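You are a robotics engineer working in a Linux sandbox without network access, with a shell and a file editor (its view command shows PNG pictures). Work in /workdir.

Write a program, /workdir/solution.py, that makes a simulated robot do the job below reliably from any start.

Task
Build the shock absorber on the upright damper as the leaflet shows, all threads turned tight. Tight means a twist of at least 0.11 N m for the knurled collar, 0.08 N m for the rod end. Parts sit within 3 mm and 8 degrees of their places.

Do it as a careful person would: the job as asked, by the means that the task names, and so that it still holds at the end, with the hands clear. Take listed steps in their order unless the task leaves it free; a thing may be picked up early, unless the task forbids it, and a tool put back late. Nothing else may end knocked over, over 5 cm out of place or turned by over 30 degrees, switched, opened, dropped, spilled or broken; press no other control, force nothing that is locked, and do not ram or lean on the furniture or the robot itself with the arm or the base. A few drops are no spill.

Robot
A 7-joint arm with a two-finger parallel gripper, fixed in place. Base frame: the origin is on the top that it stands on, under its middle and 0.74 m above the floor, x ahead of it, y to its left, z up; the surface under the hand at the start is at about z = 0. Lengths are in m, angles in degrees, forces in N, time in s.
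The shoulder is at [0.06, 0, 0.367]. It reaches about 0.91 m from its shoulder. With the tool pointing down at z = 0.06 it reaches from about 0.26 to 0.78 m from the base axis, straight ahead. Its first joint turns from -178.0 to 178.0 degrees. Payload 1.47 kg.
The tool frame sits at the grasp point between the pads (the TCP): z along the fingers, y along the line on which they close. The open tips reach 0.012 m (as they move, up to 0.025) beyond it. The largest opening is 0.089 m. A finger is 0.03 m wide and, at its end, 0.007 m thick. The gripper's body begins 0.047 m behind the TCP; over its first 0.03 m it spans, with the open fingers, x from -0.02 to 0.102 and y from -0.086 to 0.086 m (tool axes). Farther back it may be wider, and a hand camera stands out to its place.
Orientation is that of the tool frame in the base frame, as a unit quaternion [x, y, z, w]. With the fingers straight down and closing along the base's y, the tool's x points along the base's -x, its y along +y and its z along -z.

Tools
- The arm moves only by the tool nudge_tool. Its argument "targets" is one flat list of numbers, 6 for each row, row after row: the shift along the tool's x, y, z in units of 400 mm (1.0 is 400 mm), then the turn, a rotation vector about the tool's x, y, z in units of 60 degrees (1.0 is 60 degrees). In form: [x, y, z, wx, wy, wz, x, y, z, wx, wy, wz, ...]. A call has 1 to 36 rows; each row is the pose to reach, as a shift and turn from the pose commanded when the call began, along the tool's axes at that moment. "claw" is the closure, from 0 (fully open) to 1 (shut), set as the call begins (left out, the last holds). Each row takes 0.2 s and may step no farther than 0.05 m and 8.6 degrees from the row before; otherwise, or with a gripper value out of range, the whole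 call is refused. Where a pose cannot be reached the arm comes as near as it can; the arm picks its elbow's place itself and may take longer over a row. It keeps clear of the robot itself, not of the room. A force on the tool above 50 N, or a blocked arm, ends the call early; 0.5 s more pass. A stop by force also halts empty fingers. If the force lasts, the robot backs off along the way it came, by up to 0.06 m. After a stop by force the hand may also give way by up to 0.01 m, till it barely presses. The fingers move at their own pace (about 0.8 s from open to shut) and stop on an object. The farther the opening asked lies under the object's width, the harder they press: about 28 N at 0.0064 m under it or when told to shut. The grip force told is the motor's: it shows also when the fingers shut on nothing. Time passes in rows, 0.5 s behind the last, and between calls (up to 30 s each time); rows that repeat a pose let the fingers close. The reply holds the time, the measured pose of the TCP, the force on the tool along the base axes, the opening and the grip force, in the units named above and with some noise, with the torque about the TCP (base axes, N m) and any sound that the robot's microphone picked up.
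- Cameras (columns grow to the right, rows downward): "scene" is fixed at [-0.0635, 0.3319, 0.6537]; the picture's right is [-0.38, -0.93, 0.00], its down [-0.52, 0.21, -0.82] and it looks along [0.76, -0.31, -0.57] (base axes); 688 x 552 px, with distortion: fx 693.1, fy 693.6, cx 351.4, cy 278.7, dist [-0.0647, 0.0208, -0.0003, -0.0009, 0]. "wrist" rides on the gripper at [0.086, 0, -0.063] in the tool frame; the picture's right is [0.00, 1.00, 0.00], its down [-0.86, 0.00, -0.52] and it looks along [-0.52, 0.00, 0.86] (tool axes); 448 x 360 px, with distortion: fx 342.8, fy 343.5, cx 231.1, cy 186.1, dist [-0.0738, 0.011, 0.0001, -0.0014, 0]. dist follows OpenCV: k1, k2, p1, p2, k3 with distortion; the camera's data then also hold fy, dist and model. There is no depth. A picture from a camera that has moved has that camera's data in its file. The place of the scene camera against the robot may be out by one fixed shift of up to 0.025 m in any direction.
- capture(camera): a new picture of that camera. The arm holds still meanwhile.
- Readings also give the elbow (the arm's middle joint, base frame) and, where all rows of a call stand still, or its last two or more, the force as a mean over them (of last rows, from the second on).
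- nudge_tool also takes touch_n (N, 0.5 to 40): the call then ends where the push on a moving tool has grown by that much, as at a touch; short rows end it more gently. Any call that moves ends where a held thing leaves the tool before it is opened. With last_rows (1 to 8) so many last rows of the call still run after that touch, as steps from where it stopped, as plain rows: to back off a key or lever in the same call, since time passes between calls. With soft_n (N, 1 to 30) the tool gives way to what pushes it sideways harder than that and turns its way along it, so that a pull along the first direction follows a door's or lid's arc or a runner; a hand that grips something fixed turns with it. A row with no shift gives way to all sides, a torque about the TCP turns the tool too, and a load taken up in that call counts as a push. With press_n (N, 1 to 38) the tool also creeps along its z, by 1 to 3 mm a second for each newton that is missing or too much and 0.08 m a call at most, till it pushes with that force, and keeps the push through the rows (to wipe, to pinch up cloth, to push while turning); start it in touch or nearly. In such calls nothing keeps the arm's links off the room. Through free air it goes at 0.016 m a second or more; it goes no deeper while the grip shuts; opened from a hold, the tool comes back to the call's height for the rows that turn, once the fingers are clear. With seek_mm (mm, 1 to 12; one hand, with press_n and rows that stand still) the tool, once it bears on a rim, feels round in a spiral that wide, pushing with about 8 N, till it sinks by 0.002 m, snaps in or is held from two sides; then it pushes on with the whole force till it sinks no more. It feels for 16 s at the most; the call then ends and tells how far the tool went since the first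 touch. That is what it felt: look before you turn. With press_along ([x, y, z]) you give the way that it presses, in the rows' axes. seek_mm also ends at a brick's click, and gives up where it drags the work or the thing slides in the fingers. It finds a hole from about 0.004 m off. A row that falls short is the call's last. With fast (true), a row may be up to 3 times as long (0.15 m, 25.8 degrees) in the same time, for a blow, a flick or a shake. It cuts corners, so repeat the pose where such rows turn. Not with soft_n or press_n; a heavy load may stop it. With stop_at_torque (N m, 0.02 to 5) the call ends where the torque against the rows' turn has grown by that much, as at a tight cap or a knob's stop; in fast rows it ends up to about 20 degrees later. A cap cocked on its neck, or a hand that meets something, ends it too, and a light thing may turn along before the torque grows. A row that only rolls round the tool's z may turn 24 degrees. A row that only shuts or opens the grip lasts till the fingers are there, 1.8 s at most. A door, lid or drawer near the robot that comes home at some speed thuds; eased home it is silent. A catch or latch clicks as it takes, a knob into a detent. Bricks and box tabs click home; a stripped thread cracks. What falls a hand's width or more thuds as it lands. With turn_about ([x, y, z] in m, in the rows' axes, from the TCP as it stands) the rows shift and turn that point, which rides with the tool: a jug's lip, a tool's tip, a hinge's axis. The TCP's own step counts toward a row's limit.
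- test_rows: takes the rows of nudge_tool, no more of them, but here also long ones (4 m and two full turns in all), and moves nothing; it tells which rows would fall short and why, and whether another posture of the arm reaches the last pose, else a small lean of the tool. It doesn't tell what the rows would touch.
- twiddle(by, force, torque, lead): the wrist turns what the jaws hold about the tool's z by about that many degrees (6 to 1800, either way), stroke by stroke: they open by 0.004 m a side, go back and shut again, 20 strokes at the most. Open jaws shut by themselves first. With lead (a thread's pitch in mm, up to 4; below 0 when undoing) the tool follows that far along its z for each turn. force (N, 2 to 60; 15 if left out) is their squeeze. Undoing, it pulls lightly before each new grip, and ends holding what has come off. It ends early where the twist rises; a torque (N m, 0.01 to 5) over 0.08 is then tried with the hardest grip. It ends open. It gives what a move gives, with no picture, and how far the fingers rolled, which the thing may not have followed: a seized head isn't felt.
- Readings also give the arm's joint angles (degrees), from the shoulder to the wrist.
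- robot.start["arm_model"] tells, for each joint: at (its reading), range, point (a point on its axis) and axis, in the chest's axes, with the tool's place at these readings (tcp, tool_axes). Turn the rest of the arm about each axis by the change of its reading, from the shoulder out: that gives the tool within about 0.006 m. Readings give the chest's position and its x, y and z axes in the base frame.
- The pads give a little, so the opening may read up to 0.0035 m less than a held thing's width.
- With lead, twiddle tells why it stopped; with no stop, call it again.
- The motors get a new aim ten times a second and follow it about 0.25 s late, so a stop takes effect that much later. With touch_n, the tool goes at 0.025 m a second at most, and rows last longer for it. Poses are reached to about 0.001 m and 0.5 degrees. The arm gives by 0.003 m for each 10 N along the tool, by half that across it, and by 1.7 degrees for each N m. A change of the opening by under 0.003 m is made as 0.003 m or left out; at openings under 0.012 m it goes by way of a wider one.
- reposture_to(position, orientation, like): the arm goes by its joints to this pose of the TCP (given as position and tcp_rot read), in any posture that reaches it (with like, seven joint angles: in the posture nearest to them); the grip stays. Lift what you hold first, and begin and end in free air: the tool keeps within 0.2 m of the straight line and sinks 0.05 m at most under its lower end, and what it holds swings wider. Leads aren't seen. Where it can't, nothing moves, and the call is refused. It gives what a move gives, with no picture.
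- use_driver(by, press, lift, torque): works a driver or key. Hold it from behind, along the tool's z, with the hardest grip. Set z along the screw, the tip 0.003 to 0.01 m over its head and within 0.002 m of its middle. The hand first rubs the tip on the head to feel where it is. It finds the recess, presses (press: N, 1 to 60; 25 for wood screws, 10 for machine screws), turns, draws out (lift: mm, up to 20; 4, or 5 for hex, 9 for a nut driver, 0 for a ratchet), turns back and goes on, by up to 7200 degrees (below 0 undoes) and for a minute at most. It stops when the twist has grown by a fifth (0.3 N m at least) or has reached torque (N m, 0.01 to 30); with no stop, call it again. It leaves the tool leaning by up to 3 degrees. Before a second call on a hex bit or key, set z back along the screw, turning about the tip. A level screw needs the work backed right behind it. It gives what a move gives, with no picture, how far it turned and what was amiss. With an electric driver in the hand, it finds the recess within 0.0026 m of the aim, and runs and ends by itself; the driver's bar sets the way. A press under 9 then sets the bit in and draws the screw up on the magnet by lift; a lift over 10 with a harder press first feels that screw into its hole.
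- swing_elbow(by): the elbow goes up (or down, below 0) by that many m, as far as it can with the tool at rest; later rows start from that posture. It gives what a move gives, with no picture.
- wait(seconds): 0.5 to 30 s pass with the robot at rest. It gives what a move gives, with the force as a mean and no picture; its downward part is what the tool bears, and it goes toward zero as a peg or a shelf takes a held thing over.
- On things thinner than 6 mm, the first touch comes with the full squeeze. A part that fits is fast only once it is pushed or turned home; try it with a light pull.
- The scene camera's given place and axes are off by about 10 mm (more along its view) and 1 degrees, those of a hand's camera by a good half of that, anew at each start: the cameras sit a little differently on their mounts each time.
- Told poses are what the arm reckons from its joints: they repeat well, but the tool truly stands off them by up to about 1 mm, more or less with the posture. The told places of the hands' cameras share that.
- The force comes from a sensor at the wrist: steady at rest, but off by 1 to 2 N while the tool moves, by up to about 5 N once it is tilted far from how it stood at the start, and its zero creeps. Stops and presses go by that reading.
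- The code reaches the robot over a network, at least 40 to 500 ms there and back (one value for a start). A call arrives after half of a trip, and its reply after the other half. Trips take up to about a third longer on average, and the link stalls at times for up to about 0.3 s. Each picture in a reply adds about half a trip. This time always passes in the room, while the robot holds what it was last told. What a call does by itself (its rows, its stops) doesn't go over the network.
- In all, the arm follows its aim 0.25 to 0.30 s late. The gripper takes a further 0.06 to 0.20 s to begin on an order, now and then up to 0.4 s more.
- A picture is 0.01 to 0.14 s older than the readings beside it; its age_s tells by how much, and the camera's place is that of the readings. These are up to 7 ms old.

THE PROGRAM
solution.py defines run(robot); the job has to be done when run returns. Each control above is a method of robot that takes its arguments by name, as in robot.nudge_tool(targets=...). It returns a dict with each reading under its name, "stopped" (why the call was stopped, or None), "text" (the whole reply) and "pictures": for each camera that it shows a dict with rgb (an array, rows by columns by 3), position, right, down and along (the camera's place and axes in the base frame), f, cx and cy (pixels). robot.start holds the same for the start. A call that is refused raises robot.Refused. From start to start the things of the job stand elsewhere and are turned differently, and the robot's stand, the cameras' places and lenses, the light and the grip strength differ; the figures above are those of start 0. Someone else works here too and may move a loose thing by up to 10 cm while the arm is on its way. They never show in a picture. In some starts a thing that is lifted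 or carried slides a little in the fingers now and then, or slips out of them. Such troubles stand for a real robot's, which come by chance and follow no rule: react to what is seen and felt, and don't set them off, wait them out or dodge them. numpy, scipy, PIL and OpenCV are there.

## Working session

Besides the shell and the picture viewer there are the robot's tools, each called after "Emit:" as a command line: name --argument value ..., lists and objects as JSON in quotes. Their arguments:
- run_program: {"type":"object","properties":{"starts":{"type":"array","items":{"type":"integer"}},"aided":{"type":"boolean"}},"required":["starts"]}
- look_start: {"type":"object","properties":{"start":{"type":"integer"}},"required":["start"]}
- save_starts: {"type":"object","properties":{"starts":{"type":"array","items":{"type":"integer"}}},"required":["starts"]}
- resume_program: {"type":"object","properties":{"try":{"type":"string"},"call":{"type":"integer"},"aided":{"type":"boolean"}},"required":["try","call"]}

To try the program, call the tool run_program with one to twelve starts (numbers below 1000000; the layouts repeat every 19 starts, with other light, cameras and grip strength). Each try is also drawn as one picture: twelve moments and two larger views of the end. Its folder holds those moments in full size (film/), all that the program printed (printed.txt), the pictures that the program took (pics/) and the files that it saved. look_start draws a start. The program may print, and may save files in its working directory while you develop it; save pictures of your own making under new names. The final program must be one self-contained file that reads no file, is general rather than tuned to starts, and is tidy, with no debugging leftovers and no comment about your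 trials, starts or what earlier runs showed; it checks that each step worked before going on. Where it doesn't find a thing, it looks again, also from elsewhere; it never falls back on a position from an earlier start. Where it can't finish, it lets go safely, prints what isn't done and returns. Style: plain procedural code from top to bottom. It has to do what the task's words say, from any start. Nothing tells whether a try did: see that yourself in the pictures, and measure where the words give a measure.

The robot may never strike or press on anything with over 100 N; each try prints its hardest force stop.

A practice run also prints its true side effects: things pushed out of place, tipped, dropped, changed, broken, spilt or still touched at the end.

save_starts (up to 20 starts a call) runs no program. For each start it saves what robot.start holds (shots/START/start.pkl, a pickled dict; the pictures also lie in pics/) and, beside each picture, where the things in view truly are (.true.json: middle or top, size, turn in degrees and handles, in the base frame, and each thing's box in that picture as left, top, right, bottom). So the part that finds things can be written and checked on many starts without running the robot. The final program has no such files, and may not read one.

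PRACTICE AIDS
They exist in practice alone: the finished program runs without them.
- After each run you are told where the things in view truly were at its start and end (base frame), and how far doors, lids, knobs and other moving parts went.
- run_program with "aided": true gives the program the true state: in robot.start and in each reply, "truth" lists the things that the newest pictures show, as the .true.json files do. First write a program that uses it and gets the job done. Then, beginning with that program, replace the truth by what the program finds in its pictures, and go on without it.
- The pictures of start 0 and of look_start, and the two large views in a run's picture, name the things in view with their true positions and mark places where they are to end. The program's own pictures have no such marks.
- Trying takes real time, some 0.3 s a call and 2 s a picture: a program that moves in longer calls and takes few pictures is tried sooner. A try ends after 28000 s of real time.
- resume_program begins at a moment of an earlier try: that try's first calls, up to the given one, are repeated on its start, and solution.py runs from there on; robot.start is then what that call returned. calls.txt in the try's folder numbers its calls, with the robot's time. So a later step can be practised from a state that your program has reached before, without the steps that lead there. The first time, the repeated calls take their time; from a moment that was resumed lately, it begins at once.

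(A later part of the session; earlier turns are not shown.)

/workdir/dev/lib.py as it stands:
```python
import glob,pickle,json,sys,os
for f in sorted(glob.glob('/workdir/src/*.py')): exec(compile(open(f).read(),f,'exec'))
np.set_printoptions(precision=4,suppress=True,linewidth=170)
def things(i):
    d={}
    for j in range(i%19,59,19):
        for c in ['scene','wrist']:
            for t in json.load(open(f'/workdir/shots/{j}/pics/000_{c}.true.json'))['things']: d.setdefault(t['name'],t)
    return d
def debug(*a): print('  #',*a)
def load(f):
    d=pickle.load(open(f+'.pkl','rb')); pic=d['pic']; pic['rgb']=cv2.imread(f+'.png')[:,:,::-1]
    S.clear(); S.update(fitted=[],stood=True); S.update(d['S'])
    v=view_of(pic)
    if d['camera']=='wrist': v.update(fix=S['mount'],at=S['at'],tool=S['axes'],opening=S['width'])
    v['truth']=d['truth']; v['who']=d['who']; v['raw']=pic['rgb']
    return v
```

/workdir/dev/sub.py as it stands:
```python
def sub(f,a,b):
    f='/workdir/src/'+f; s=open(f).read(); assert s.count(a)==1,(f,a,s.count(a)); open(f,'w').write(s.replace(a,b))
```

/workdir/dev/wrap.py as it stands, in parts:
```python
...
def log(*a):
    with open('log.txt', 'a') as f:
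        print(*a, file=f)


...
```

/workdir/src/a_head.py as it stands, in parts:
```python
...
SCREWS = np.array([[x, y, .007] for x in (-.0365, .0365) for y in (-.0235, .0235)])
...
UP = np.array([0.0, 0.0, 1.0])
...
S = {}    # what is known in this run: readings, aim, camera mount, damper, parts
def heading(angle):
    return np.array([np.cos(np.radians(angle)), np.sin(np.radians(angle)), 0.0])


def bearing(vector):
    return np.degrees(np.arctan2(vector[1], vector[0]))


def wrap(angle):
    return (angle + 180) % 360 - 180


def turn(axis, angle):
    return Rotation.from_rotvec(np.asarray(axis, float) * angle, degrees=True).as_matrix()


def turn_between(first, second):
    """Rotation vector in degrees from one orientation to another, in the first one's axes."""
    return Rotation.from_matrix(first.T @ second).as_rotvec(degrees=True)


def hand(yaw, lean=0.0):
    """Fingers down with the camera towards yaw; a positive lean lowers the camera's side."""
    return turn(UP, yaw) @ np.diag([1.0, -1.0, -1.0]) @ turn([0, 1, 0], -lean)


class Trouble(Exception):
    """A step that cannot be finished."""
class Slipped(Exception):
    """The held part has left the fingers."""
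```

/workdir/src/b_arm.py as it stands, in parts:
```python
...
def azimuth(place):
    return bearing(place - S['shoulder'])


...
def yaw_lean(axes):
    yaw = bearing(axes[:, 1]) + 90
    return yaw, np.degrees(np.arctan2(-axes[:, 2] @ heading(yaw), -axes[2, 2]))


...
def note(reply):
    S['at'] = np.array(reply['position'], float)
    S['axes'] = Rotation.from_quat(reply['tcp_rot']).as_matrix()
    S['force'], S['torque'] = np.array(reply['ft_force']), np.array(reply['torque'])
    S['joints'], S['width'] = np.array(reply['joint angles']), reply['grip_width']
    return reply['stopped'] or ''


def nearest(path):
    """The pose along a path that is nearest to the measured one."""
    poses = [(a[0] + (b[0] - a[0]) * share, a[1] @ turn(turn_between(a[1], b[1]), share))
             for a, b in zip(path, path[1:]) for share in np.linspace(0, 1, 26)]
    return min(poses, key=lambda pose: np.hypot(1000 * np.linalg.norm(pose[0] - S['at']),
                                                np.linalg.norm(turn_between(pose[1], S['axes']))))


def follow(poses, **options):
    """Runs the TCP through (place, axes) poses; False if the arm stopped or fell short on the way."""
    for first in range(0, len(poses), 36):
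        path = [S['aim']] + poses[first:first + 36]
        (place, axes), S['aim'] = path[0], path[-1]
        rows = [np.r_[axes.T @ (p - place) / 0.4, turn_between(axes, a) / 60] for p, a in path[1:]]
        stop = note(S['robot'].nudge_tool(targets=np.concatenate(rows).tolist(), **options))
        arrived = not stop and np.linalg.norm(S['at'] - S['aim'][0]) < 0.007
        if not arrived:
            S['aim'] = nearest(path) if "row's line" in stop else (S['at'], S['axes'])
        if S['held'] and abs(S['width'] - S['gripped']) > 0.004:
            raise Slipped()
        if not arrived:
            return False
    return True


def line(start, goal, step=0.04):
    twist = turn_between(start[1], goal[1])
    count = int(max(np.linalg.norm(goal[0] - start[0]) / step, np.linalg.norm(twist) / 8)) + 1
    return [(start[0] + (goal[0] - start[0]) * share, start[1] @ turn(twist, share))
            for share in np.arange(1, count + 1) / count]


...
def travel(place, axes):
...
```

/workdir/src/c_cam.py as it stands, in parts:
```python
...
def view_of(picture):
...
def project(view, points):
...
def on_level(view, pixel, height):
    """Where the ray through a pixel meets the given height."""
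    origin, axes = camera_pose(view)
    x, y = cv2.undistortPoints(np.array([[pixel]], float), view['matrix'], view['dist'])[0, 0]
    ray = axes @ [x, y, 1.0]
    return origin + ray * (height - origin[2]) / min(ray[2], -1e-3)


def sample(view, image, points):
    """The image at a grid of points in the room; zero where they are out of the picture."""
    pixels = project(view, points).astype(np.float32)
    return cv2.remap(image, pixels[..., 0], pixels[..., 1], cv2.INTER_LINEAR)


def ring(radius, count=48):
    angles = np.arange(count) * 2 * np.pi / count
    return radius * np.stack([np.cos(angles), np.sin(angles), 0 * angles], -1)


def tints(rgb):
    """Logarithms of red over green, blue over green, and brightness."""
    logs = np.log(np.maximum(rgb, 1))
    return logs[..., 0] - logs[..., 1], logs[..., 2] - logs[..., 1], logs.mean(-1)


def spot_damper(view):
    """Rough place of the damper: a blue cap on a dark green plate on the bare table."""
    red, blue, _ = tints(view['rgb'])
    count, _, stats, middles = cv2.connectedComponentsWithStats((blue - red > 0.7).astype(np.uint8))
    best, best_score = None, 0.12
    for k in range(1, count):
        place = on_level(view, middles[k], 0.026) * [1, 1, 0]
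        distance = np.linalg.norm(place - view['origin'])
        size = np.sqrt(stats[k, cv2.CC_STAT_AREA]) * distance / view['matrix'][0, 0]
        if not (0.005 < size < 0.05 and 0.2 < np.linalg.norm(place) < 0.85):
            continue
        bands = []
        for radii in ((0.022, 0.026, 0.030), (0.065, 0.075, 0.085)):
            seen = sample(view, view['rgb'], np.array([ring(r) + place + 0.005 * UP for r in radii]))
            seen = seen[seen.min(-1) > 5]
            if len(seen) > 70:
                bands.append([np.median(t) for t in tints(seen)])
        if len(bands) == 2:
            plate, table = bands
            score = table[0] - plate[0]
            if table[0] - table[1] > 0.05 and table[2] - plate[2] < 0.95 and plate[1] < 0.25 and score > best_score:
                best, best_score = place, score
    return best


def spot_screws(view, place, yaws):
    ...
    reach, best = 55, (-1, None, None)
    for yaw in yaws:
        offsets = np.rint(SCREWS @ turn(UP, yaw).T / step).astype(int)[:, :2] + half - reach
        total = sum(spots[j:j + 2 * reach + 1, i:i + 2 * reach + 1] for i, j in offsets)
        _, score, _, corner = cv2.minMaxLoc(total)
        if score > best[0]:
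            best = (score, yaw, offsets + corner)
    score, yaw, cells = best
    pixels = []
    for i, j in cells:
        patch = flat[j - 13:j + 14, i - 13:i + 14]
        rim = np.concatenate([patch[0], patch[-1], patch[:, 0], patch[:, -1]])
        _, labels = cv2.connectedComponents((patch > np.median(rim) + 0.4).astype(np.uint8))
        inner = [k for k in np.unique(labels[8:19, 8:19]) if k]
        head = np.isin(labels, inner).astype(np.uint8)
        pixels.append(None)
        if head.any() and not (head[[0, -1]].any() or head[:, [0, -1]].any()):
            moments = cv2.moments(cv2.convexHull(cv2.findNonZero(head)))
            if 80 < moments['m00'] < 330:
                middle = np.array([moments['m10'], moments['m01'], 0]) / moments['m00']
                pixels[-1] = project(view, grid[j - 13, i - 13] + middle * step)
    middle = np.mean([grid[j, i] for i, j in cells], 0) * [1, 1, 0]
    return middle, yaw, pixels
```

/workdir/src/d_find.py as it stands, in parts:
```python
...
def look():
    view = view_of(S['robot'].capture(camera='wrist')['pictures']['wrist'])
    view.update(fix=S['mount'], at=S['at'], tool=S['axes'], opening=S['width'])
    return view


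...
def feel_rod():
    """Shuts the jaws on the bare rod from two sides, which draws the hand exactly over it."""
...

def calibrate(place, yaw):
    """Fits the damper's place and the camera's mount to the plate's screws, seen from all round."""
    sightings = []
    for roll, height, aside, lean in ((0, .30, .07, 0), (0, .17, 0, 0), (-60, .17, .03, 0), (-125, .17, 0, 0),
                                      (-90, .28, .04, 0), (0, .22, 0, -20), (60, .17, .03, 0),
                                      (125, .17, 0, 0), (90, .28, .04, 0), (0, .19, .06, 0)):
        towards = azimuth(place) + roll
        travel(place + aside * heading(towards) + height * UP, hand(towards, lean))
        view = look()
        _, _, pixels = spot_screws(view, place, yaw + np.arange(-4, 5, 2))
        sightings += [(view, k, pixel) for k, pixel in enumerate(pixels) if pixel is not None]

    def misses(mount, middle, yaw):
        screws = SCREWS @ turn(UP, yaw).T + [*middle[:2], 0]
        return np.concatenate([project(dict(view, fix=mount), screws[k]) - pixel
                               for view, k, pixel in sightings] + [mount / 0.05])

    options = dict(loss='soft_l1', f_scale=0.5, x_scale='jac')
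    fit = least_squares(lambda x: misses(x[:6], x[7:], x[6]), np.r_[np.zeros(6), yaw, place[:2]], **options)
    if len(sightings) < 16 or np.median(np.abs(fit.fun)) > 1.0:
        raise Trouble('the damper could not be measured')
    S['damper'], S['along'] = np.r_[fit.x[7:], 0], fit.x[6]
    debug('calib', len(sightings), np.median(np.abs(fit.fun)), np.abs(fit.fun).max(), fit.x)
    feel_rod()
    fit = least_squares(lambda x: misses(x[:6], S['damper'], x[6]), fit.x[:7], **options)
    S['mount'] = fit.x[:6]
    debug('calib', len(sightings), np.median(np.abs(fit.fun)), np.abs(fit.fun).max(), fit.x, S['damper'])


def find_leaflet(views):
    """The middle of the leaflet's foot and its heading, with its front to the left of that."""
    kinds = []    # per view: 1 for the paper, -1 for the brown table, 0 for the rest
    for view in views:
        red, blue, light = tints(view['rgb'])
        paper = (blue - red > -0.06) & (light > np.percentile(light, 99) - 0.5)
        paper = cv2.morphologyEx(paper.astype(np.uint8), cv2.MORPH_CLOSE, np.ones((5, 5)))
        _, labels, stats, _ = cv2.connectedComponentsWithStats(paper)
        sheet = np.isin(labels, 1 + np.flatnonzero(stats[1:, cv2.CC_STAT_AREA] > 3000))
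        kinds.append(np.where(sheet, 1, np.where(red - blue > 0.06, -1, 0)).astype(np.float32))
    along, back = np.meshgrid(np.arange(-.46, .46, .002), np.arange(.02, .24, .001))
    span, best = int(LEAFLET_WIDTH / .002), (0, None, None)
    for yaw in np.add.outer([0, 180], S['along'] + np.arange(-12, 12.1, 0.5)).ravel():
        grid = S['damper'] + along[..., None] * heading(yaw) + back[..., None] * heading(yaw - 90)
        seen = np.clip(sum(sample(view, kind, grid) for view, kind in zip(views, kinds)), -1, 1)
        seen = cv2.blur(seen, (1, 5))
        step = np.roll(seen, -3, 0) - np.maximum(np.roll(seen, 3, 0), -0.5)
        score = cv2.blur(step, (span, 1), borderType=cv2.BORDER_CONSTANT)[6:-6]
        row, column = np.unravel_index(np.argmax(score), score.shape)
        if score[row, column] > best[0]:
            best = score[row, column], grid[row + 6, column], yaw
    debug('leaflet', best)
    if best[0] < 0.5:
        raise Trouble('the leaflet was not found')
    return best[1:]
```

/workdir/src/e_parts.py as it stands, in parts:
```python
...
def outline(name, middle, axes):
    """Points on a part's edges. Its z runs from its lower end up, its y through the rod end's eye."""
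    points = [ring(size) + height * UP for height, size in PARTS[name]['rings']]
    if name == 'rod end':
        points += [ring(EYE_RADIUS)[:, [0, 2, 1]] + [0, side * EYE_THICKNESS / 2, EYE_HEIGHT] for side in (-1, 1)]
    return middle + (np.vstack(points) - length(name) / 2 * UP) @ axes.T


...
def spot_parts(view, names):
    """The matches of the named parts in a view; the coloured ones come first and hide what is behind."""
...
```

```bash
cd /workdir; python - <<'E'
exec(open('dev/sub.py').read())
s=open('src/c_cam.py').read()
a=s.index('def spot_damper'); b=s.index('    pixels = []\n')
s=s[:a]+'''def tints_round(view, place, radii):
    """The median tints on rings round a place on the table, or None if they are out of the picture."""
    seen = sample(view, view['rgb'], np.array([ring(size) + place + 0.005 * UP for size in radii]))
    seen = seen[seen.min(-1) > 5]
    return np.median(tints(seen), 1) if len(seen) > 70 else None


def spot_damper(view):
    """Rough place of the damper: a blue cap on a plate that is darker and greener than the table."""
    red, blue, _ = tints(view['rgb'])
    count, _, stats, middles = cv2.connectedComponentsWithStats((blue - red > 0.7).astype(np.uint8))
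    best, least = None, 4.0
    for k in range(1, count):
        place = on_level(view, middles[k], 0.026) * [1, 1, 0]
        size = np.sqrt(stats[k, cv2.CC_STAT_AREA]) * np.linalg.norm(place - view['origin']) / view['matrix'][0, 0]
        plate, table = (tints_round(view, place, radii) for radii in ((.022, .026, .030), (.065, .075, .085)))
        if 0.2 < np.linalg.norm(place) < 0.9 and plate is not None and table is not None:
            misfit = np.linalg.norm((np.r_[plate - table, size] - [-.35, .1, -.3, .018]) / [.07, .04, .13, .004])
            if misfit < least:
                best, least = place, misfit
    return best


def spot_screws(view, place, yaws):
    """The plate's middle, its heading and the pixels of its screw heads (None where hidden)."""
    step, half = 0.0005, 190
    x, y = np.meshgrid(*2 * [np.arange(-half, half + 1) * step])
    grid = np.stack([place[0] + x, place[1] + y, 0 * x + SCREWS[0, 2]], -1)
    flat = np.log(np.maximum(sample(view, np.ascontiguousarray(view['rgb'][..., 0]), grid), 6))
    disc = cv2.getStructuringElement(cv2.MORPH_ELLIPSE, (23, 23))
    heads = cv2.morphologyEx(cv2.GaussianBlur(flat, (0, 0), 1), cv2.MORPH_TOPHAT, disc)
    heads = np.minimum(heads, 0.6)
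    spots = cv2.GaussianBlur(heads, (0, 0), 3) - cv2.GaussianBlur(heads, (0, 0), 9)
    reach, best = 70, (-1, None, None)
    for yaw, scale in itertools.product(yaws, np.arange(0.85, 1.16, 0.03)):
        offsets = np.rint(scale * SCREWS @ turn(UP, yaw).T / step).astype(int)[:, :2] + half - reach
        total = sum(spots[j:j + 2 * reach + 1, i:i + 2 * reach + 1] for i, j in offsets)
        _, score, _, corner = cv2.minMaxLoc(total)
        if score > best[0]:
            best = (score, yaw, offsets + corner)
    score, yaw, cells = best
'''+s[b:]
open('src/c_cam.py','w').write(s)
sub('c_cam.py',"if 80 < moments['m00'] < 330:","if 70 < moments['m00'] < 330:")
s=open('src/d_find.py').read()
a=s.index('def calibrate'); b=s.index('def find_leaflet')
s=s[:a]+'''def fit_mount(views, place, yaw, felt):
    """Fits the camera's mount, the plate's heading and, unless it was felt, its place to the screws."""
    sightings = [(view, k, pixel) for view in views
                 for k, pixel in enumerate(spot_screws(dict(view, fix=S['mount']), place, yaw + np.arange(-4, 5, 2))[2])
                 if pixel is not None]
    if len(sightings) < 12:
        raise Trouble('the damper could not be measured')

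    def misses(values):
        screws = SCREWS @ turn(UP, values[6]).T + place + np.r_[values[7:], 0]
        return np.concatenate([project(dict(view, fix=values[:6]), screws[k]) - pixel for view, k, pixel in sightings]
                              + [values[:6] / 0.05, values[7:] * (1e5 if felt else 1)])

    fit = least_squares(misses, np.r_[S['mount'], yaw, 0, 0], loss='soft_l1', f_scale=0.5, x_scale='jac')
    debug('calib', len(sightings), np.median(np.abs(fit.fun)), np.abs(fit.fun).max(), fit.x, place + np.r_[fit.x[7:], 0])
    if np.median(np.abs(fit.fun)) > 1.0:
        raise Trouble('the damper could not be measured')
    S['mount'], S['along'], S['damper'] = fit.x[:6], fit.x[6], place + np.r_[fit.x[7:], 0]


def calibrate(place, yaw):
    """Measures the damper's place and the camera's mount, by looking from all round and by touch."""
    views = []
    for roll, height, aside, lean in ((0, .30, .07, 0), (0, .17, 0, 0), (-60, .17, .03, 0), (-125, .17, 0, 0),
                                      (-90, .28, .04, 0), (0, .22, 0, -20), (60, .17, .03, 0),
                                      (125, .17, 0, 0), (90, .28, .04, 0), (0, .19, .06, 0)):
        towards = azimuth(place) + roll
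        travel(place + aside * heading(towards) + height * UP, hand(towards, lean))
        views.append(look())
    fit_mount(views, place, yaw, felt=False)
    fit_mount(views, S['damper'], S['along'], felt=False)
    feel_rod()
    fit_mount(views, S['damper'], S['along'], felt=True)


'''+s[b:]
open('src/d_find.py','w').write(s)
sub('d_find.py','''    for view in views:
        red, blue, light = tints(view['rgb'])
        paper = (blue - red > -0.06) & (light > np.percentile(light, 99) - 0.5)
''','''    table = [tints_round(view, S['damper'], (.06, .07, .08)) for view in views]
    table = np.median([tint[0] - tint[1] for tint in table if tint is not None])
    for view in views:
        red, blue, light = tints(view['rgb'])
        brown = red - blue > table - 0.12
        paper = ~brown & (light > np.percentile(light, 99) - 0.5)
''')
sub('d_find.py',"np.where(red - blue > 0.06, -1, 0)","np.where(brown, -1, 0)")
E
cat > dev/t11.py <<'E'
exec(open('dev/lib.py').read())
from multiprocessing import Pool
D=pickle.load(open('w/dampers.pkl','rb'))
def debug(*a): DBG.append(a)
def first(i):
    s=pickle.load(open(f'shots/{i}/start.pkl','rb')); o=[]
    for c,p in s['pictures'].items():
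        q=spot_damper(view_of(p)); o.append(-1 if q is None else round(np.linalg.norm(q-D[i%19])*1000))
    return o
def job(d):
    global DBG; DBG=[]
    i=int(d.split('start')[1]); fs=sorted(glob.glob(d+'/*.pkl')); V=[load(f[:-4]) for f in fs[:16]]
    v=[v for v in V if 'find_damper' in v['who']][-1 if i!=27 else 0]
    cal=[v for v in V if 'calibrate' in v['who']]; sv=[v for v in V if 'survey' in v['who']]
    p=spot_damper(v)
    if p is None: return i,'no damper'
    place,yaw,px=spot_screws(v,p,azimuth(p)+np.arange(-90,90,2)); o=[i,sum(q is not None for q in px)]
    if len(cal)==10:
        S['mount']=np.zeros(6)
        try:
            fit_mount(cal,place,yaw,False); fit_mount(cal,S['damper'],S['along'],False); e=np.linalg.norm(S['damper']-D[i%19])*1000
            fit_mount(cal,D[i%19],S['along'],True)
            o+=[DBG[0][1],DBG[2][1],round(DBG[2][2],2),round(e,1),round((S['along']+22.5)%45-22.5,1),round(S['mount'][2]*1000)]
        except Trouble as e: o.append(str(e))
        if sv:
            foot,yaw=find_leaflet([dict(v,fix=S['mount']) for v in sv]); t=things(i)['leaflet']
            rel=turn(UP,yaw).T@(np.array(t['centre'])-foot)
            o+=[round(DBG[-1][1][0],1),round(rel[0]*1000),round(rel[1]*1000),round(wrap(yaw-t['yaw']+180))]
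    return o
if __name__=='__main__':
  with Pool(8) as P:
    R=np.array(P.map(first,range(59))); print('missing',(R<0).sum(0),'both',np.flatnonzero((R<0).all(1)),'max',R.max(0),np.flatnonzero((R>70).any(1)))
    R=P.map(job,sorted(glob.glob('runs/03[0567]_*')+glob.glob('runs/027_*')+glob.glob('runs/01[89]_*')) if len(sys.argv)<2 else sys.argv[1:])
    print([r for r in R if len(r)!=12]); A=np.array([r for r in R if len(r)==12],float)
    print('screws0 n1 n3 res err yaw mountz lscore l0 l1 lyaw'); print(np.round(np.percentile(A[:,1:],[0,10,50,90,100],axis=0),1))
E
sed -i "s/\[-1 if i!=27 else 0\]/[-1 if i!=27 else 0] if V else None\n    if v is None: return [i]/" dev/t11.py; nproc; time python dev/t11.py
```

```text
2
missing [ 0 15] both [] max [64 23] []multiprocessing.pool.RemoteTraceback: 
"""
Traceback (most recent call last):
  File "/workdir/dev/t11.py", line 27, in job
    foot,yaw=find_leaflet([dict(v,fix=S['mount']) for v in sv]); t=things(i)['leaflet']
                                                                   ~~~~~~~~~^^^^^^^^^^^
KeyError: 'leaflet'
"""

The above exception was the direct cause of the following exception:

Traceback (most recent call last):
  File "/workdir/dev/t11.py", line 34, in <module>
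    R=P.map(job,sorted(glob.glob('runs/03[0567]_*')+glob.glob('runs/027_*')+glob.glob('runs/01[89]_*')) if len(sys.argv)<2 else sys.argv[1:])
KeyError: 'leaflet'

real	1m51.666s
user	2m56.775s
sys	0m41.792s
```

```bash
cd /workdir; sed -i "s/t=things(i)\['leaflet'\]/t=things(i).get('leaflet') or [v['truth']['leaflet'] for v in V if 'leaflet' in v['truth']][0]/; s/Pool(8)/Pool(2)/" dev/t11.py; export OMP_NUM_THREADS=1 OPENBLAS_NUM_THREADS=1; time python dev/t11.py 2>&1 | tail -12
```

```text
missing [ 0 15] both [] max [64 23] []
[[0, 4, 39, 39, np.float64(0.38), np.float64(0.5), np.float64(0.4), -6], [12, 4, 39, 39, np.float64(0.31), np.float64(0.5), np.float64(0.6), -8], [24, 4, 39, 39, np.float64(0.29), np.float64(0.7), np.float64(-0.3), -3], [7, 4, 40, 40, np.float64(0.26), np.float64(0.5), np.float64(0.4), -6], [1, 4, 40, 40, np.float64(0.26), np.float64(0.5), np.float64(0.1), -14], [10, 4, 40, 40, np.float64(0.57), np.float64(1.4), np.float64(-0.7), -15], [11, 4, 37, 37, np.float64(0.34), np.float64(0.8), np.float64(0.2), -14], [13, 4, 39, 39, np.float64(0.47), np.float64(1.2), np.float64(1.2), -1], [14, 4, 40, 40, np.float64(0.61), np.float64(1.5), np.float64(1.7), -3], [16, 4, 40, 40, np.float64(0.36), np.float64(0.8), np.float64(1.5), 2], [2, 4, 39, 39, np.float64(0.3), np.float64(0.5), np.float64(0.3), -5], [3, 4, 38, 38, np.float64(0.49), np.float64(1.3), np.float64(2.2), -8], [4, 4, 38, 38, np.float64(0.53), np.float64(1.7), np.float64(-0.1), -7], [6, 4, 40, 40, np.float64(0.46), np.float64(1.3), np.float64(1.7), -10], [8, 4, 40, 40, np.float64(0.3), np.float64(0.5), np.float64(-0.1), -5], [9, 4, 40, 40, np.float64(0.42), np.float64(0.7), np.float64(-0.9), -3], [13], [26, 4, 40, 40, np.float64(0.25), np.float64(0.7), np.float64(1.1), -20], [27, 4]]
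screws0 n1 n3 res err yaw mountz lscore l0 l1 lyaw
[[  4.   36.   35.    0.2   0.1  -0.8 -15.    0.9  -7.  -96.   -1. ]
 [  4.   37.9  37.    0.3   0.5  -0.2 -14.    1.2  -5.  -95.    0. ]
 [  4.   39.   39.    0.4   0.8   0.6  -6.    1.4  -0.5 -93.    0. ]
 [  4.   40.   40.    0.5   1.2   1.4   4.1   1.5   3.1 -92.    1. ]
 [  4.   40.   40.    0.6   1.4   2.3   9.    1.5   5.  -90.    1. ]]
real	1m49.491s
user	2m38.378s
sys	0m34.678s
```

```bash
cd /workdir; f=runs/037_start21/log.txt; n=$(grep -n "# depth knurled" $f | head -1 | cut -d: -f1); sed -n "$((n-9)),$((n+34))p" $f | sed -E "s/nud //; s/<put_on\S*//; s/STOP.*/STOP/; s/\{'touch_n': 3\}//; s/ w 0.0[0-9]*//" | cut -c1-190 | grep -v "^c.* lower "
```

```text
c92 t162 5 move<take<fetch<fit {'touch_n': 4} p [592.4 132.3  25.7] yl 13.7 0.3 e [-0.1 -0.3 -0.8] F [-0.4, 0.7, -0.3] T [-0.1, -0.06, 0.01] j [ 14  45   0 107   0  28   0]  
c93 t165 3 jaws<take<fetch<fit {'claw': 0.719} p [592.4 132.4  26.7] yl 13.7 0.2 e [-0.1 -0.2  0.2] F [-0.1, 0.6, 0.1] T [-0.09, -0.02, 0.0] j [ 14  45   0 107   0  28   0]  
c94 PIC 019 wrist look<take<fetch<fit TRUE in hand [ 1.8 -0.2 21.7] tilt 0 yaw -163.0
c95 t167 2 move<take<fetch<fit  p [592.1 132.1  91. ] yl 13.7 0.2 e [-0.4 -0.5 -0.5] F [-0.1, 0.3, -0.5] T [-0.05, -0.01, 0.0] j [ 14  36   0 109   0  35   0]  
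c96 t170 10 travel  p [413.7 -19.2 171.1] yl 0.0 0.2 e [-0.6  0.6  0.3] F [0.0, 0.6, -0.5] T [-0.09, 0.0, 0.02] j [  4  -5  -8 152  -2  33  -2]  
c97 PIC 020 wrist look<check_hold TRUE in hand [ 1.4 -0.3 22.1] tilt 0 yaw -176.0
  # slide knurled collar -0.2
c98 t171 1 move<settle  p [414.4 -20.1 171.1] yl 0.5 -0.2 e [ 0.1 -0.3  0.5] F [-0.1, 0.5, -0.5] T [-0.08, -0.01, 0.01] j [  4  -5  -8 152  -1  33  -3]  
c99 t176 21 move<touch_down<lower  p [415.2 -20.4 100.3] yl 0.5 -0.2 e [ 0.9 -0.6 11.3] F [-0.2, 0.9, -0.3] T [-0.13, -0.03, 0.01] j [  4   9  -7 153   4  18  -6] STOP
  # depth knurled collar 0.0737 [0.9 0.6] True
  # push [-1.4 -2.6 -1.8] 0.0721
c101 t178 1 move<lower  p [415.6 -20.5  99.7] yl 0.5 -0.2 e [ 0.8 -0.9  0.5] F [-0.4, 0.7, -0.4] T [-0.1, -0.05, 0.01] j [  4   9  -7 153   4  18  -6]  
c102 t180 3 move<touch_down<lower  p [415.9 -20.1  99.3] yl 0.5 -0.2 e [ 1.1 -0.5 10.3] F [-0.4, 0.8, -0.4] T [-0.13, -0.06, 0.01] j [  4  10  -7 153   4  18  -6] STOP
  # depth knurled collar 0.0727 [1.6 0.3] True
  # push [-1.8 -2.3 -0.9] 0.0708
c104 t182 1 move<lower  p [415.9 -20.1  97.5] yl 0.5 -0.2 e [ 0.6 -0.7 -0.4] F [-1.1, 1.8, -0.2] T [-0.1, -0.05, 0.02] j [  4  10  -6 152   4  18  -7]  
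c105 t183 3 move<touch_down<lower  p [416.  -20.   96.9] yl 0.5 -0.2 e [ 0.7 -0.6  7.9] F [-0.3, 0.9, -0.4] T [-0.11, -0.04, 0.01] j [  4  10  -6 152   4  17  -7] STOP
  # depth knurled collar 0.0703 [1.7 0.2] True
  # push [-1.9 -2.  -2.8] 0.0684
c107 t186 1 move<lower  p [415.8 -19.9  95.1] yl 0.5 -0.2 e [ 0.4 -0.6 -0.4] F [-0.5, 1.4, 0.3] T [-0.08, -0.02, 0.01] j [  4  10  -6 152   4  17  -7]  
c108 t187 2 move<touch_down<lower  p [416.  -19.8  94.8] yl 0.5 -0.3 e [ 0.6 -0.5  5.8] F [0.7, 1.1, -1.0] T [-0.08, -0.05, 0.02] j [  4  10  -6 152   4  17  -7] STOP
  # depth knurled collar 0.0681 [1.7 0. ] True
  # push [-2.4 -1.8 -5.3] 0.0679
c110 t189 1 move<lower  p [416.1 -19.8  94.9] yl 0.5 -0.3 e [ 0.9 -0.6 -0.1] F [0.6, 1.2, -1.6] T [-0.09, -0.06, 0.0] j [  4  10  -6 152   4  17  -7]  
c111 t191 2 move<touch_down<lower  p [416.3 -19.8  94.6] yl 0.5 -0.3 e [ 1.1 -0.6  5.6] F [0.2, 0.9, -0.6] T [-0.09, -0.06, 0.01] j [  4  10  -6 152   4  17  -7] STOP
  # depth knurled collar 0.0679 [2. 0.] True
  # push [-2.8 -1.5 -5.4] 0.0679
c113 t193 1 move<lower  p [416.2 -19.5  94.8] yl 0.5 -0.3 e [ 0.8 -0.2 -0.2] F [0.5, 1.0, -1.9] T [-0.09, -0.07, 0.01] j [  4  10  -6 152   4  17  -7]  
c114 t194 2 move<touch_down<lower  p [416.4 -19.5  94.7] yl 0.5 -0.3 e [ 1.  -0.2  5.7] F [-0.2, 1.0, -0.7] T [-0.1, -0.08, 0.01] j [  4  11  -6 152   4  17  -7] STOP
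  # depth knurled collar 0.068 [ 2.1 -0.3] True
  # push [-2.  -0.4 -4.8] 0.0679
c116 t197 1 move<lower  p [416.4 -19.5  94.8] yl 0.5 -0.3 e [ 0.8 -0.2 -0.2] F [0.5, 0.9, -2.0] T [-0.1, -0.1, 0.0] j [  4  10  -6 152   4  17  -7]  
c117 t198 2 move<touch_down<lower  p [416.6 -19.6  95. ] yl 0.5 -0.3 e [ 1.  -0.3  6. ] F [-0.4, 0.9, -0.3] T [-0.1, -0.05, 0.0] j [  4  10  -6 152   4  17  -7] STOP
  # depth knurled collar 0.0683 [ 2.3 -0.2] True
  # push [-2.1 -0.5 -4.7] 0.0682
c119 t200 1 move<lower  p [416.7 -19.7  95.4] yl 0.5 -0.3 e [ 0.9 -0.3  0.1] F [0.3, 0.7, -0.9] T [-0.1, -0.06, 0.01] j [  4  10  -6 152   4  17  -7]  
c120 t202 2 move<touch_down<lower  p [416.7 -20.   94.7] yl 0.5 -0.3 e [ 0.9 -0.6  5.7] F [0.3, 0.9, -0.6] T [-0.11, -0.05, 0.0] j [  4  11  -6 152   4  17  -7] STOP
```

```bash
cd /workdir; for s in 23 30; do f=runs/037_start$s/log.txt; n=$(grep -n "# depth rod" $f | head -1 | cut -d: -f1); m=$(grep -n "! back" $f | head -1 | cut -d: -f1); sed -n "$((n-5)),$((m+3))p" $f | sed -E "s/nud //; s/<put_on\S*//; s/STOP.*(changed|limit|torque).*/STOP \1/; s/\{'touch_n': 3\}//; s/ j \[[-0-9 ]*\]//; s/ t[0-9]+//" | cut -c1-170; done; grep -h "# calib" runs/037_*/log.txt | awk 'NR%2==0' | sed -E 's/.* ([-0-9.]+) *\] \[.*/\1/' | tr '\n' ' '
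```

```text
c317 17 travel  p [ 244.2 -272.6  181.5] yl -44.5 0.3 e [ 0.4 -0.4 -0.1] F [0.4, 0.6, 0.2] T [-0.07, 0.05, -0.02] w 0.01  
c318 PIC 044 wrist look<check_hold TRUE in hand [ 1.7  0.4 22.5] tilt 0 yaw 135.0
  # slide rod end -0.4
c319 1 move<lower  p [ 241.2 -275.8  181.4] yl -44.5 0.3 e [ 0.5 -0.4  0.2] F [0.4, 0.7, 0.1] T [-0.11, 0.05, 0.0] w 0.01  
c320 6 move<touch_down<lower  p [ 241.5 -276.   167.7] yl -44.5 0.3 e [ 0.8 -0.6  7.8] F [0.2, 0.6, 1.0] T [-0.08, 0.03, -0.01] w 0.01 STOP changed
  # depth rod end 0.1305
c321 1 move<rise<lower  p [ 241.4 -275.4  173. ] yl -44.5 0.3 e [0.7 0.  0.3] F [0.2, 0.7, 0.0] T [-0.1, 0.02, -0.01] w 0.01  
c322 1 move<lower  p [ 244.6 -272.7  172.5] yl -44.5 0.3 e [ 0.8 -0.5 -0.2] F [0.4, 0.6, 0.0] T [-0.08, 0.04, -0.02] w 0.01  
c323 4 move<touch_down<lower  p [ 243.4 -271.4  167.2] yl -44.7 0.9 e [-0.4  0.8  7.3] F [0.8, 0.1, 0.4] T [-0.15, 0.0, -0.01] w 0.01 STOP limit
  # depth rod end 0.1299 [-0.9 -0.3] True
c324 3 lower  p [ 243.3 -271.5  166.1] yl -44.7 0.2 e [-0.1 -0.1  1.4] F [-0.5, 1.6, 4.1] T [-0.01, 0.1, 0.01] w 0.01  
  # push [-1.3 -0.1 -3.9] 0.1289
c325 1 move<lower  p [ 243.1 -271.5  166.1] yl -44.7 -0.0 e [ 0.2 -0.6 -0.5] F [2.9, 0.0, 0.1] T [-0.04, 0.06, -0.02] w 0.01  
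c326 2 move<touch_down<lower  p [ 243.2 -271.5  166.1] yl -44.7 0.1 e [ 0.3 -0.6  6.2] F [1.2, -0.1, 0.1] T [-0.04, 0.08, -0.01] w 0.01 STOP changed
  # depth rod end 0.1289 [-1.  -0.1] True
c327 3 catch_thread  p [ 243.2 -271.5  166.1] yl -44.8 0.2 e [0.  0.  1.5] F [0.3, 1.3, 3.3] T [-0.02, 0.11, -0.03] w 0.01  
c328 3 move<catch_thread  p [ 243.5 -271.4  166. ] yl -61.8 0.3 e [0.3 0.1 1.4] F [0.4, 1.4, 3.4] T [-0.05, 0.12, 0.0] w 0.01  
c329 3 catch_thread  p [ 243.5 -271.3  166. ] yl -61.8 0.2 e [ 0.3  0.2 -2.1] F [1.8, -2.1, -5.0] T [-0.17, 0.08, 0.0] w 0.01  
  # catch -5.1
c330 1 move<catch_thread  p [ 243.5 -271.4  166. ] yl -61.8 0.3 e [ 0.3  0.1 -0.1] F [2.0, 3.0, 1.5] T [-0.04, 0.07, 0.0] w 0.01  
c331 9 catch_thread {'stop_at_torque': 0.15} p [ 243.2 -271.5  166.1] yl -45.7 0.1 e [0. 0. 0.] F [1.0, 0.5, 0.1] T [-0.09, 0.07, 0.0] w 0.01  
  # ! back 0.0 -0.9
c332 3 jaws<screw<tighten_rod_end<fit {'claw': 0.983} p [ 243.2 -271.5  166.1] yl -45.8 0.1 e [0. 0. 0.] F [0.8, 0.5, 0.5] T [-0.08, 0.09, -0.01] w 0.01  
c333 20 sweep<screw<tighten_rod_end<fit {'stop_at_torque': 0.068} p [ 244.5 -271.3  165.8] yl 225.2 0.5 e [ 1.3  0.2 -0.1] F [6.1, 1.7, -0.6] T [-0.11, -0.08, 0.01] w 0.0
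  # twist 0.007 turned 89 yaw -90
c295 PIC 038 wrist look<check_hold TRUE in hand [ 2.1 -0.4 22.3] tilt 0 yaw 0.0
  # slide rod end -0.2
c296 1 move<settle  p [465.   79.6 181.4] yl 0.3 -0.1 e [-0.1 -0.2  0.4] F [0.2, 0.1, -1.0] T [-0.02, 0.01, 0.0] w 0.0101  
c297 1 move<lower  p [465.7  75.1 181.5] yl 0.2 -0.1 e [ 0.6 -0.2  0.5] F [0.2, -0.1, -1.1] T [0.01, 0.02, 0.0] w 0.0101  
c298 6 move<touch_down<lower  p [465.2  75.4 166.8] yl 0.3 -0.1 e [0.1 0.1 7.1] F [-0.1, -0.1, 0.6] T [-0.02, 0.01, 0.0] w 0.0101 STOP changed
  # depth rod end 0.1298
c299 1 move<rise<lower  p [465.   75.3 171.4] yl 0.3 -0.1 e [-0.1  0.  -0.4] F [0.2, -0.6, -0.6] T [0.1, 0.01, 0.0] w 0.0101  
c300 1 move<lower  p [465.6  80.1 171.7] yl 0.3 -0.1 e [ 0.5  0.3 -0.1] F [0.4, -0.1, -0.4] T [0.03, 0.03, 0.0] w 0.0101  
c301 4 move<touch_down<lower  p [464.7  79.8 166.1] yl 0.2 0.1 e [-0.4  0.   6.4] F [-1.5, 0.6, -0.9] T [0.03, 0.07, 0.01] w 0.0101 STOP changed
  # depth rod end 0.1291 [-0.4  0. ] True
c302 3 lower  p [464.3  80.1 165.1] yl 0.3 -0.2 e [-0.4  0.3  1.5] F [-4.6, 0.2, 2.1] T [0.08, -0.08, 0.02] w 0.0101  
  # push [-4.8 -0.1 -3.1] 0.128
c303 1 move<lower  p [464.2  80.1 165.1] yl 0.3 -0.2 e [ 0.7  0.3 -0.5] F [0.2, 0.4, -4.1] T [0.1, -0.06, 0.03] w 0.0101  
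c304 2 move<touch_down<lower  p [464.5  79.8 165.1] yl 0.3 -0.1 e [ 1.  -0.   5.4] F [0.1, 0.5, -0.4] T [-0.02, 0.0, 0.0] w 0.0101 STOP changed
  # depth rod end 0.1281 [-0.6  0. ] True
c305 3 catch_thread  p [464.6  79.9 165.1] yl 0.3 -0.1 e [0.1 0.1 1.5] F [-1.0, 0.2, 2.1] T [0.0, 0.01, 0.0] w 0.0101  
c306 3 move<catch_thread  p [464.4  80.3 165.1] yl -16.4 0.0 e [-0.1  0.5  1.5] F [-3.3, 1.9, 3.1] T [0.02, -0.01, 0.02] w 0.0101  
c307 3 catch_thread  p [464.3  80.3 165.1] yl -16.4 0.0 e [-0.2  0.5 -2. ] F [-1.7, 2.1, -5.9] T [0.01, -0.03, 0.0] w 0.0101  
  # catch -5.5
c308 1 move<catch_thread  p [464.4  80.3 165.1] yl -16.4 0.1 e [-0.1  0.5  0. ] F [-4.0, 1.2, -0.6] T [0.03, 0.05, 0.0] w 0.0101  
c309 9 catch_thread {'stop_at_torque': 0.15} p [464.4  80.2 165.1] yl -10.2 0.0 e [-0.1  0.4  0. ] F [-2.0, 1.0, -1.2] T [-0.02, 0.02, -0.1] w 0.0101 STOP torque
  # ! back -0.1 -10.2
c310 6 move<catch_thread {'touch_n': 6} p [464.4  80.2 165.1] yl -10.3 0.0 e [-0.1  0.4 -5. ] F [-1.2, 0.4, -0.7] T [-0.03, -0.03, -0.1] w 0.0101 STOP changed
c311 3 jaws<screw<tighten_rod_end<fit {'claw': 0.983} p [464.4  80.2 165.1] yl -10.3 0.0 e [0. 0. 0.] F [-0.2, 0.3, -0.7] T [-0.02, 0.02, -0.1] w 0.0101  
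c312 18 sweep<screw<tighten_rod_end<fit {'stop_at_torque': 0.068} p [465.1  80.8 164.8] yl 269.9 0.3 e [ 0.7  0.6 -0.1] F [1.5, 3.1, -1.8] T [-0.01, 0.03, 0.02] w 0.0101 
0.112 45.2583 1.0727 44.8507 -44.0572 45.2666 0.229 0.6638 
```

```bash
cd /workdir
cat > dev/t12.py <<'E'
exec(open('dev/lib.py').read())
R={}
for d in sorted(sys.argv[1:]):
    for f in sorted(glob.glob(d+'/*.pkl')):
        p=pickle.load(open(f,'rb')); s=p['S']; n=s.get('held')
        if n and 'put_on' in p['who'] and 'lower' not in p['who'] and n in p['truth']:
            t=p['truth'][n]
            # truth relative to the felt damper frame: subtract the tool's offset (true - told damper)
            e=s['axes'].T@(np.array(t['centre'])-s['at'])-s['hold'][0]
            R.setdefault(n,[]).append(np.r_[e*1000,t['tilt']])
for n,A in R.items():
    A=np.array(A); print(n.ljust(15),len(A),'mean',np.round(A.mean(0),1),'sd',np.round(A.std(0),1),'x range',np.round(np.percentile(A[:,0],[0,100]),1))
E
python dev/t12.py runs/03[057]_*
```

```text
knurled collar  20 mean [ 0.9  0.  -0.1  0. ] sd [0.5 0.4 0.4 0. ] x range [-0.6  1.7]
short spring    19 mean [ 0.1  0.1 -0.5  0.1] sd [0.6 0.3 0.7 0.2] x range [-1.2  1.1]
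spring divider  20 mean [0.5 0.2 0.  0.1] sd [0.6 0.4 0.3 0.3] x range [-0.4  1.4]
bump stop       19 mean [ 0.3  0.1 -0.2  0.1] sd [0.5 0.4 0.3 0.2] x range [-0.8  1.3]
long spring     19 mean [ 0.1  0.1 -0.2  0.2] sd [0.8 0.4 0.3 0.4] x range [-1.3  1.5]
spring cup      21 mean [ 0.2 -0.   0.   0.2] sd [0.4 0.4 0.3 0.4] x range [-0.5  1.3]
rod end         18 mean [0.2 0.1 0.4 0.4] sd [1.2 0.4 0.6 0.6] x range [-2.2  2. ]
```

```bash
cd /workdir; cat > dev/t13.py <<'E'
exec(open('dev/lib.py').read())
ims=[]
for d in sorted(glob.glob('runs/03[057]_*')):
    for f in sorted(glob.glob(d+'/*.pkl'))[30:]:
        p=pickle.load(open(f,'rb')); s=p['S']; t=p['truth'].get('rod end')
        if 'inspect' in p['who'] and 'search' not in p['who'] and t and t['tilt']<5 and len(s['fitted'])==6:
            v=load(f[:-4]); prior=S['places']['rod end'][0]; m=spot_parts(v,['rod end']).get('rod end'); c=np.array(t['centre'])
            e=v['tool'].T@(m[1][0]-c)*1000
            print(d[5:],np.round(e[:2],1),'prior',np.round(v['tool'].T@(prior-c)*1000,1)[:2],'misfit %.1f'%(m[0]*1000),'yaw',round(wrap(2*(bearing(m[1][1][:,0])-t['yaw']))/2))
            if abs(e[0])>1.1 and len(ims)<7:
                q=project(v,c).astype(int); im=cv2.resize(v['raw'][q[1]-40:q[1]+40,q[0]-30:q[0]+30,::-1],None,fx=4,fy=4,interpolation=cv2.INTER_CUBIC)
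                im=np.clip(im*1.8,0,255).astype(np.uint8)
                cv2.polylines(im,[cv2.convexHull(((project(v,outline('rod end',*m[1]))-q+[30,40]+.5)*4).astype(np.int32))],True,(0,255,0),1); ims.append(im)
cv2.imwrite('w/m.png',np.hstack(ims))
E
python dev/t13.py
```

```text
030_start14 [1.  0.4] prior [0.2 0.3] misfit 0.3 yaw -3
030_start15 [1.6 0.1] prior [ 0.1 -0.4] misfit 0.3 yaw 5
030_start5 [2.5 0.1] prior [3.4 0.2] misfit 0.3 yaw -1
030_start6 [1.7 0.4] prior [0.6 0.5] misfit 0.3 yaw 6
035_start12 [1.4 0.3] prior [-0.  -0.2] misfit 0.3 yaw 4
035_start13 [1.3 0.3] prior [ 0.7 -0.1] misfit 0.3 yaw 1
035_start15 [0.1 0.8] prior [-3.2  0.2] misfit 0.2 yaw 1
035_start16 [1.1 0.6] prior [0.2 0. ] misfit 0.3 yaw 2
035_start17 [ 0.4 -0.9] prior [-0.7  0.2] misfit 0.3 yaw 4
035_start18 [0.1 0.8] prior [-1.2  0.5] misfit 0.3 yaw 4
037_start19 [0.3 0.7] prior [-0.3  0.5] misfit 0.3 yaw -2
037_start20 [0.1 0.4] prior [-3.7 -0.2] misfit 0.3 yaw -3
037_start21 [-0.9  0.9] prior [-1.2  0.1] misfit 0.3 yaw 3
037_start22 [1.1 0.6] prior [-1.  -0.2] misfit 0.3 yaw -3
037_start23 [ 1.1 -0. ] prior [-0.6  0.4] misfit 0.3 yaw 1
037_start28 [ 1.  -0.5] prior [-0.5 -0.7] misfit 0.4 yaw -2
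037_start29 [0.7 1. ] prior [-0.9  0. ] misfit 0.3 yaw -1
037_start30 [0.5 0.3] prior [-0.3  0.1] misfit 0.4 yaw 5
```

View /workdir/w/m.png

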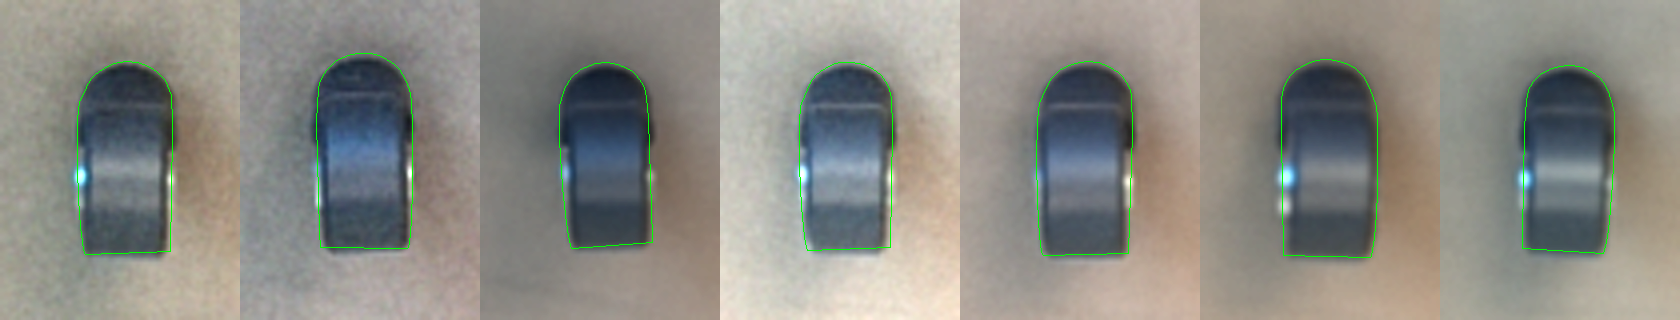

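```bash
cd /workdir; python - <<'E'
exec(open('dev/lib.py').read())
for d in sorted(glob.glob('runs/03[57]_*')):
    o=[]
    for f in sorted(glob.glob(d+'/*.pkl'))[30:]:
        p=pickle.load(open(f,'rb')); s=p['S']; t=p['truth'].get('rod end')
        if t and t['tilt']<5 and s['held']=='rod end':
            e=s['axes'].T@(np.array(t['centre'])-s['at'])-s['hold'][0]
            o+=[np.round(e*1000,1),'hold %.1f'%(s['hold'][0][0]*1000),'roll %d'%wrap(yaw_lean(s['axes'])[0]-azimuth(s['at']))]
    if o:
        L=open(d+'/log.txt').read().split('\n'); dd=[l for l in L if 'depth rod end' in l]
        print(d[5:],*o,dd[1][22:])
E
```

```text
Traceback (most recent call last):
  File "<stdin>", line 8, in <module>
  File "/workdir/src/b_arm.py", line 19, in azimuth
    return bearing(place - S['shoulder'])
                           ~^^^^^^^^^^^^
KeyError: 'shoulder'
```

```bash
cd /workdir; python - <<'E'
exec(open('dev/lib.py').read())
S['shoulder']=np.array([.06,0,.367])
for d in sorted(glob.glob('runs/03[57]_*')):
    o=[]
    for f in sorted(glob.glob(d+'/*.pkl'))[30:]:
        p=pickle.load(open(f,'rb')); s=p['S']; t=p['truth'].get('rod end')
        if t and t['tilt']<5 and s['held']=='rod end':
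            e=s['axes'].T@(np.array(t['centre'])-s['at'])-s['hold'][0]
            o+=[np.round(e*1000,1)[:2],'h%.1f'%(s['hold'][0][0]*1000),'roll %d'%wrap(yaw_lean(s['axes'])[0]-azimuth(s['at']))]
    if o:
        L=open(d+'/log.txt').read().split('\n'); dd=[l for l in L if 'depth rod end' in l]
        print(d[9:],*o,dd[1][24:-5])
E
```

```text
start12 [ 1.7 -0.4] h-0.2 roll -87 [ 2.  -0.7] h-0.2 roll 3  [-1.3 -0.2]
start13 [ 1.8 -1. ] h0.1 roll -87 [1.8 0.4] h0.1 roll 3  [-1.1 -0. ]
start15 [-0.1 -1. ] h0.5 roll -86 [ 0.3 -0.8] h0.5 roll 8  [-0.6  0.4]
start16 [ 1.4 -0. ] h0.5 roll -89 [ 1.  -0.1] h0.5 roll 2  [-0.6 -0.4]
start17 [-0.4  0.1] h0.3 roll -34 [-0.7  0.4] h0.3 roll 3  [ 0.9 -0.1]
start18 [-0.3  0.2] h-1.0 roll -82 [-0.7  0.1] h-1.0 roll 17  [ 0.1 -0.3]
start19 [-0.2  0.3] h-0.1 roll -61 [-0.6  0.4] h-0.1 roll 2 [-0.1  0.1]
start20 [-0.1 -0.4] h0.1 roll -27 [-0.4 -0.3] h0.1 roll -2  [0.2 0.1]
start21 [-0.4 -0.1] h-0.6 roll -85 [-0.2  0.3] h-0.6 roll 3  [0.1 0.1]
start22 [-0.5 -0.1] h0.6 roll 84 [-1.4  0.1] h0.6 roll 10  [1.  0.3]
start23 [1.7 0.3] h-0.1 roll 89 [1.7 0.4] h-0.1 roll 11  [-0.9 -0.3]
start28 [-0.5  0.1] h0.7 roll -30 [0.1 0.4] h0.7 roll -2  [0.  0.1]
start29 [-0.7 -0.4] h0.6 roll -89 [-0.5  0.4] h0.6 roll 2  [ 0.6 -0.1]
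start30 [1.3 0.2] h0.1 roll -84 [ 2.  -0.4] h0.1 roll -11  [-0.4  0. ]
```

```bash
cd /workdir; python - <<'E'
exec(open('dev/sub.py').read())
s=open('src/b_arm.py').read()
a=s.index('def nearest'); b=s.index('def line(')
s=s[:a]+'''def follow(poses, **options):
    """Runs the TCP through (place, axes) poses; False if the arm stopped or fell short on the way."""
    for first in range(0, len(poses), 36):
        place, axes = S['aim']
        rows = [np.r_[axes.T @ (p - place) / 0.4, turn_between(axes, a) / 60] for p, a in poses[first:first + 36]]
        S['aim'] = poses[first + len(rows) - 1]
        arrived = note(S['robot'].nudge_tool(targets=np.concatenate(rows).tolist(), **options))
        arrived = arrived and np.linalg.norm(S['at'] - S['aim'][0]) < 0.007
        if not arrived:
            S['aim'] = S['at'], S['axes']
        if S['held'] and abs(S['width'] - S['gripped']) > 0.004:
            raise Slipped()
        if not arrived:
            return False
    return True


'''+s[b:]
s=s.replace("return reply['stopped'] or ''","return not reply['stopped']")
open('src/b_arm.py','w').write(s)
E
f=runs/037_start21/log.txt; n=$(grep -n "! posture" $f | head -1 | cut -d: -f1); sed -n "$((n-14)),$((n+5))p" $f | sed -E "s/nud //; s/ e \[.*j \[/ j [/; s/STOP.*(changed|limit|torque).*/STOP \1/" | cut -c1-200
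```

```text
c58 t99 3 jaws<take<fetch<fit {'claw': 0.719} p [294.5 -67.3  26.7] yl -15.6 0.2 j [-14  24  14 156  98  -6 -83]  
c59 t100 3 jaws<take<fetch<fit {'claw': 0.438} p [294.4 -67.3  26.7] yl -15.6 0.2 j [-14  24  14 156  98  -6 -83]  
c60 t102 2 move<take<fetch<fit  p [294.1 -67.1  92.4] yl -15.6 0.0 j [ -63   24   60  150  128  -26 -120]  
  # way knurled collar (np.float64(-15.976878335122313), 0, 0.05)
c61 t103 1 travel<inspect<fetch<fit  p [294.  -67.2  92.1] yl -15.6 0.2 j [ -63   24   60  150  128  -27 -121]  
c62 t105 3 jaws<inspect<fetch<fit {'claw': 0.438} p [294.1 -67.2  92.1] yl -15.6 0.2 j [ -63   24   60  150  128  -27 -121]  
c63 PIC 015 wrist look<scan<inspect<fetch<fit 
  # scan {'knurled collar': ([210.4, -45.0, 4.5], np.float64(1.0), np.float64(0.2), np.float64(1.0)), 'bump stop': ([226.5, 130.6, 7.5], np.float64(0.0), np.float64(1.2), np.float64(0.6))}
  # way knurled collar (np.float64(-16.60724139845175), 20, 0.05)
c64 t110 3 travel<inspect<fetch<fit  p [233.1 -52.2  91.9] yl -16.6 19.9 j [ -65   40   59  144  135  -45 -129]  
c65 t112 3 jaws<inspect<fetch<fit {'claw': 0.438} p [233.1 -52.   91.8] yl -16.6 20.1 j [ -65   40   59  144  135  -45 -129]  
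c66 PIC 016 wrist look<scan<inspect<fetch<fit 
  # scan {'knurled collar': ([213.1, -43.7, 4.5], np.float64(1.0), np.float64(0.2), np.float64(1.0))}
c67 t114 3 jaws<take<fetch<fit {'claw': 0.438} p [233.1 -52.   91.8] yl -16.6 20.1 j [ -65   40   59  144  135  -45 -129]  
  # ! posture [ -65.   40.   59.  144.  135.  -45. -129.]
c68 t116 6 move<rise<mend_posture<travel  p [233.3 -51.9 300.1] yl -16.6 20.1 j [-108   31  110  137  159  -76 -144]  
c69 t119 8 move<mend_posture<travel<take  p [449.7  32.5 379.1] yl -16.5 20.0 j [ -15   32   27   74  175  -95 -153]  
c70 t125 rep 0 mend_posture<travel<take<fetch<fit  p [508.1  55.1 400. ] yl -3.3 -0.2 j [ 10  -6  -2 111   0  74  10]  
c71 t128 12 travel<take<fetch<fit  p [230.9 -50.4  78.6] yl -15.9 20.0 j [ -2   0 -14 170   0  30  -1]  
c72 t129 1 move<settle<travel<take  p [231.5 -48.5  77.4] yl -15.9 20.3 j [ -2   1 -13 169   0  30   0]  
```

```bash
cd /workdir
grep -c . runs/036_start1/log.txt; for s in 0 1; do grep PIC runs/036_start$s/log.txt | tail -1 | cut -c1-60; done; python - <<'E'
exec(open('dev/lib.py').read())
ims=[]
for f in (sorted(glob.glob('runs/036_start1/*.pkl'))[-1],sorted(glob.glob('runs/036_start0/*.pkl'))[-8]):
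    v=load(f[:-4]); c=S['damper']+([-.09,.07,0] if 'start1' in f else [.02,.02,0]); q=project(v,c).astype(int)
    ims.append(cv2.resize(cv2.getRectSubPix(v['raw'][...,::-1].copy(),(230,200),(float(q[0]),float(q[1]))),None,fx=3,fy=3,interpolation=cv2.INTER_CUBIC))
cv2.imwrite('w/m.png',np.hstack(ims))
E
```

```text
193
c205 PIC 048 wrist look<scan<search 
c169 PIC 033 wrist look<scan<search 
```

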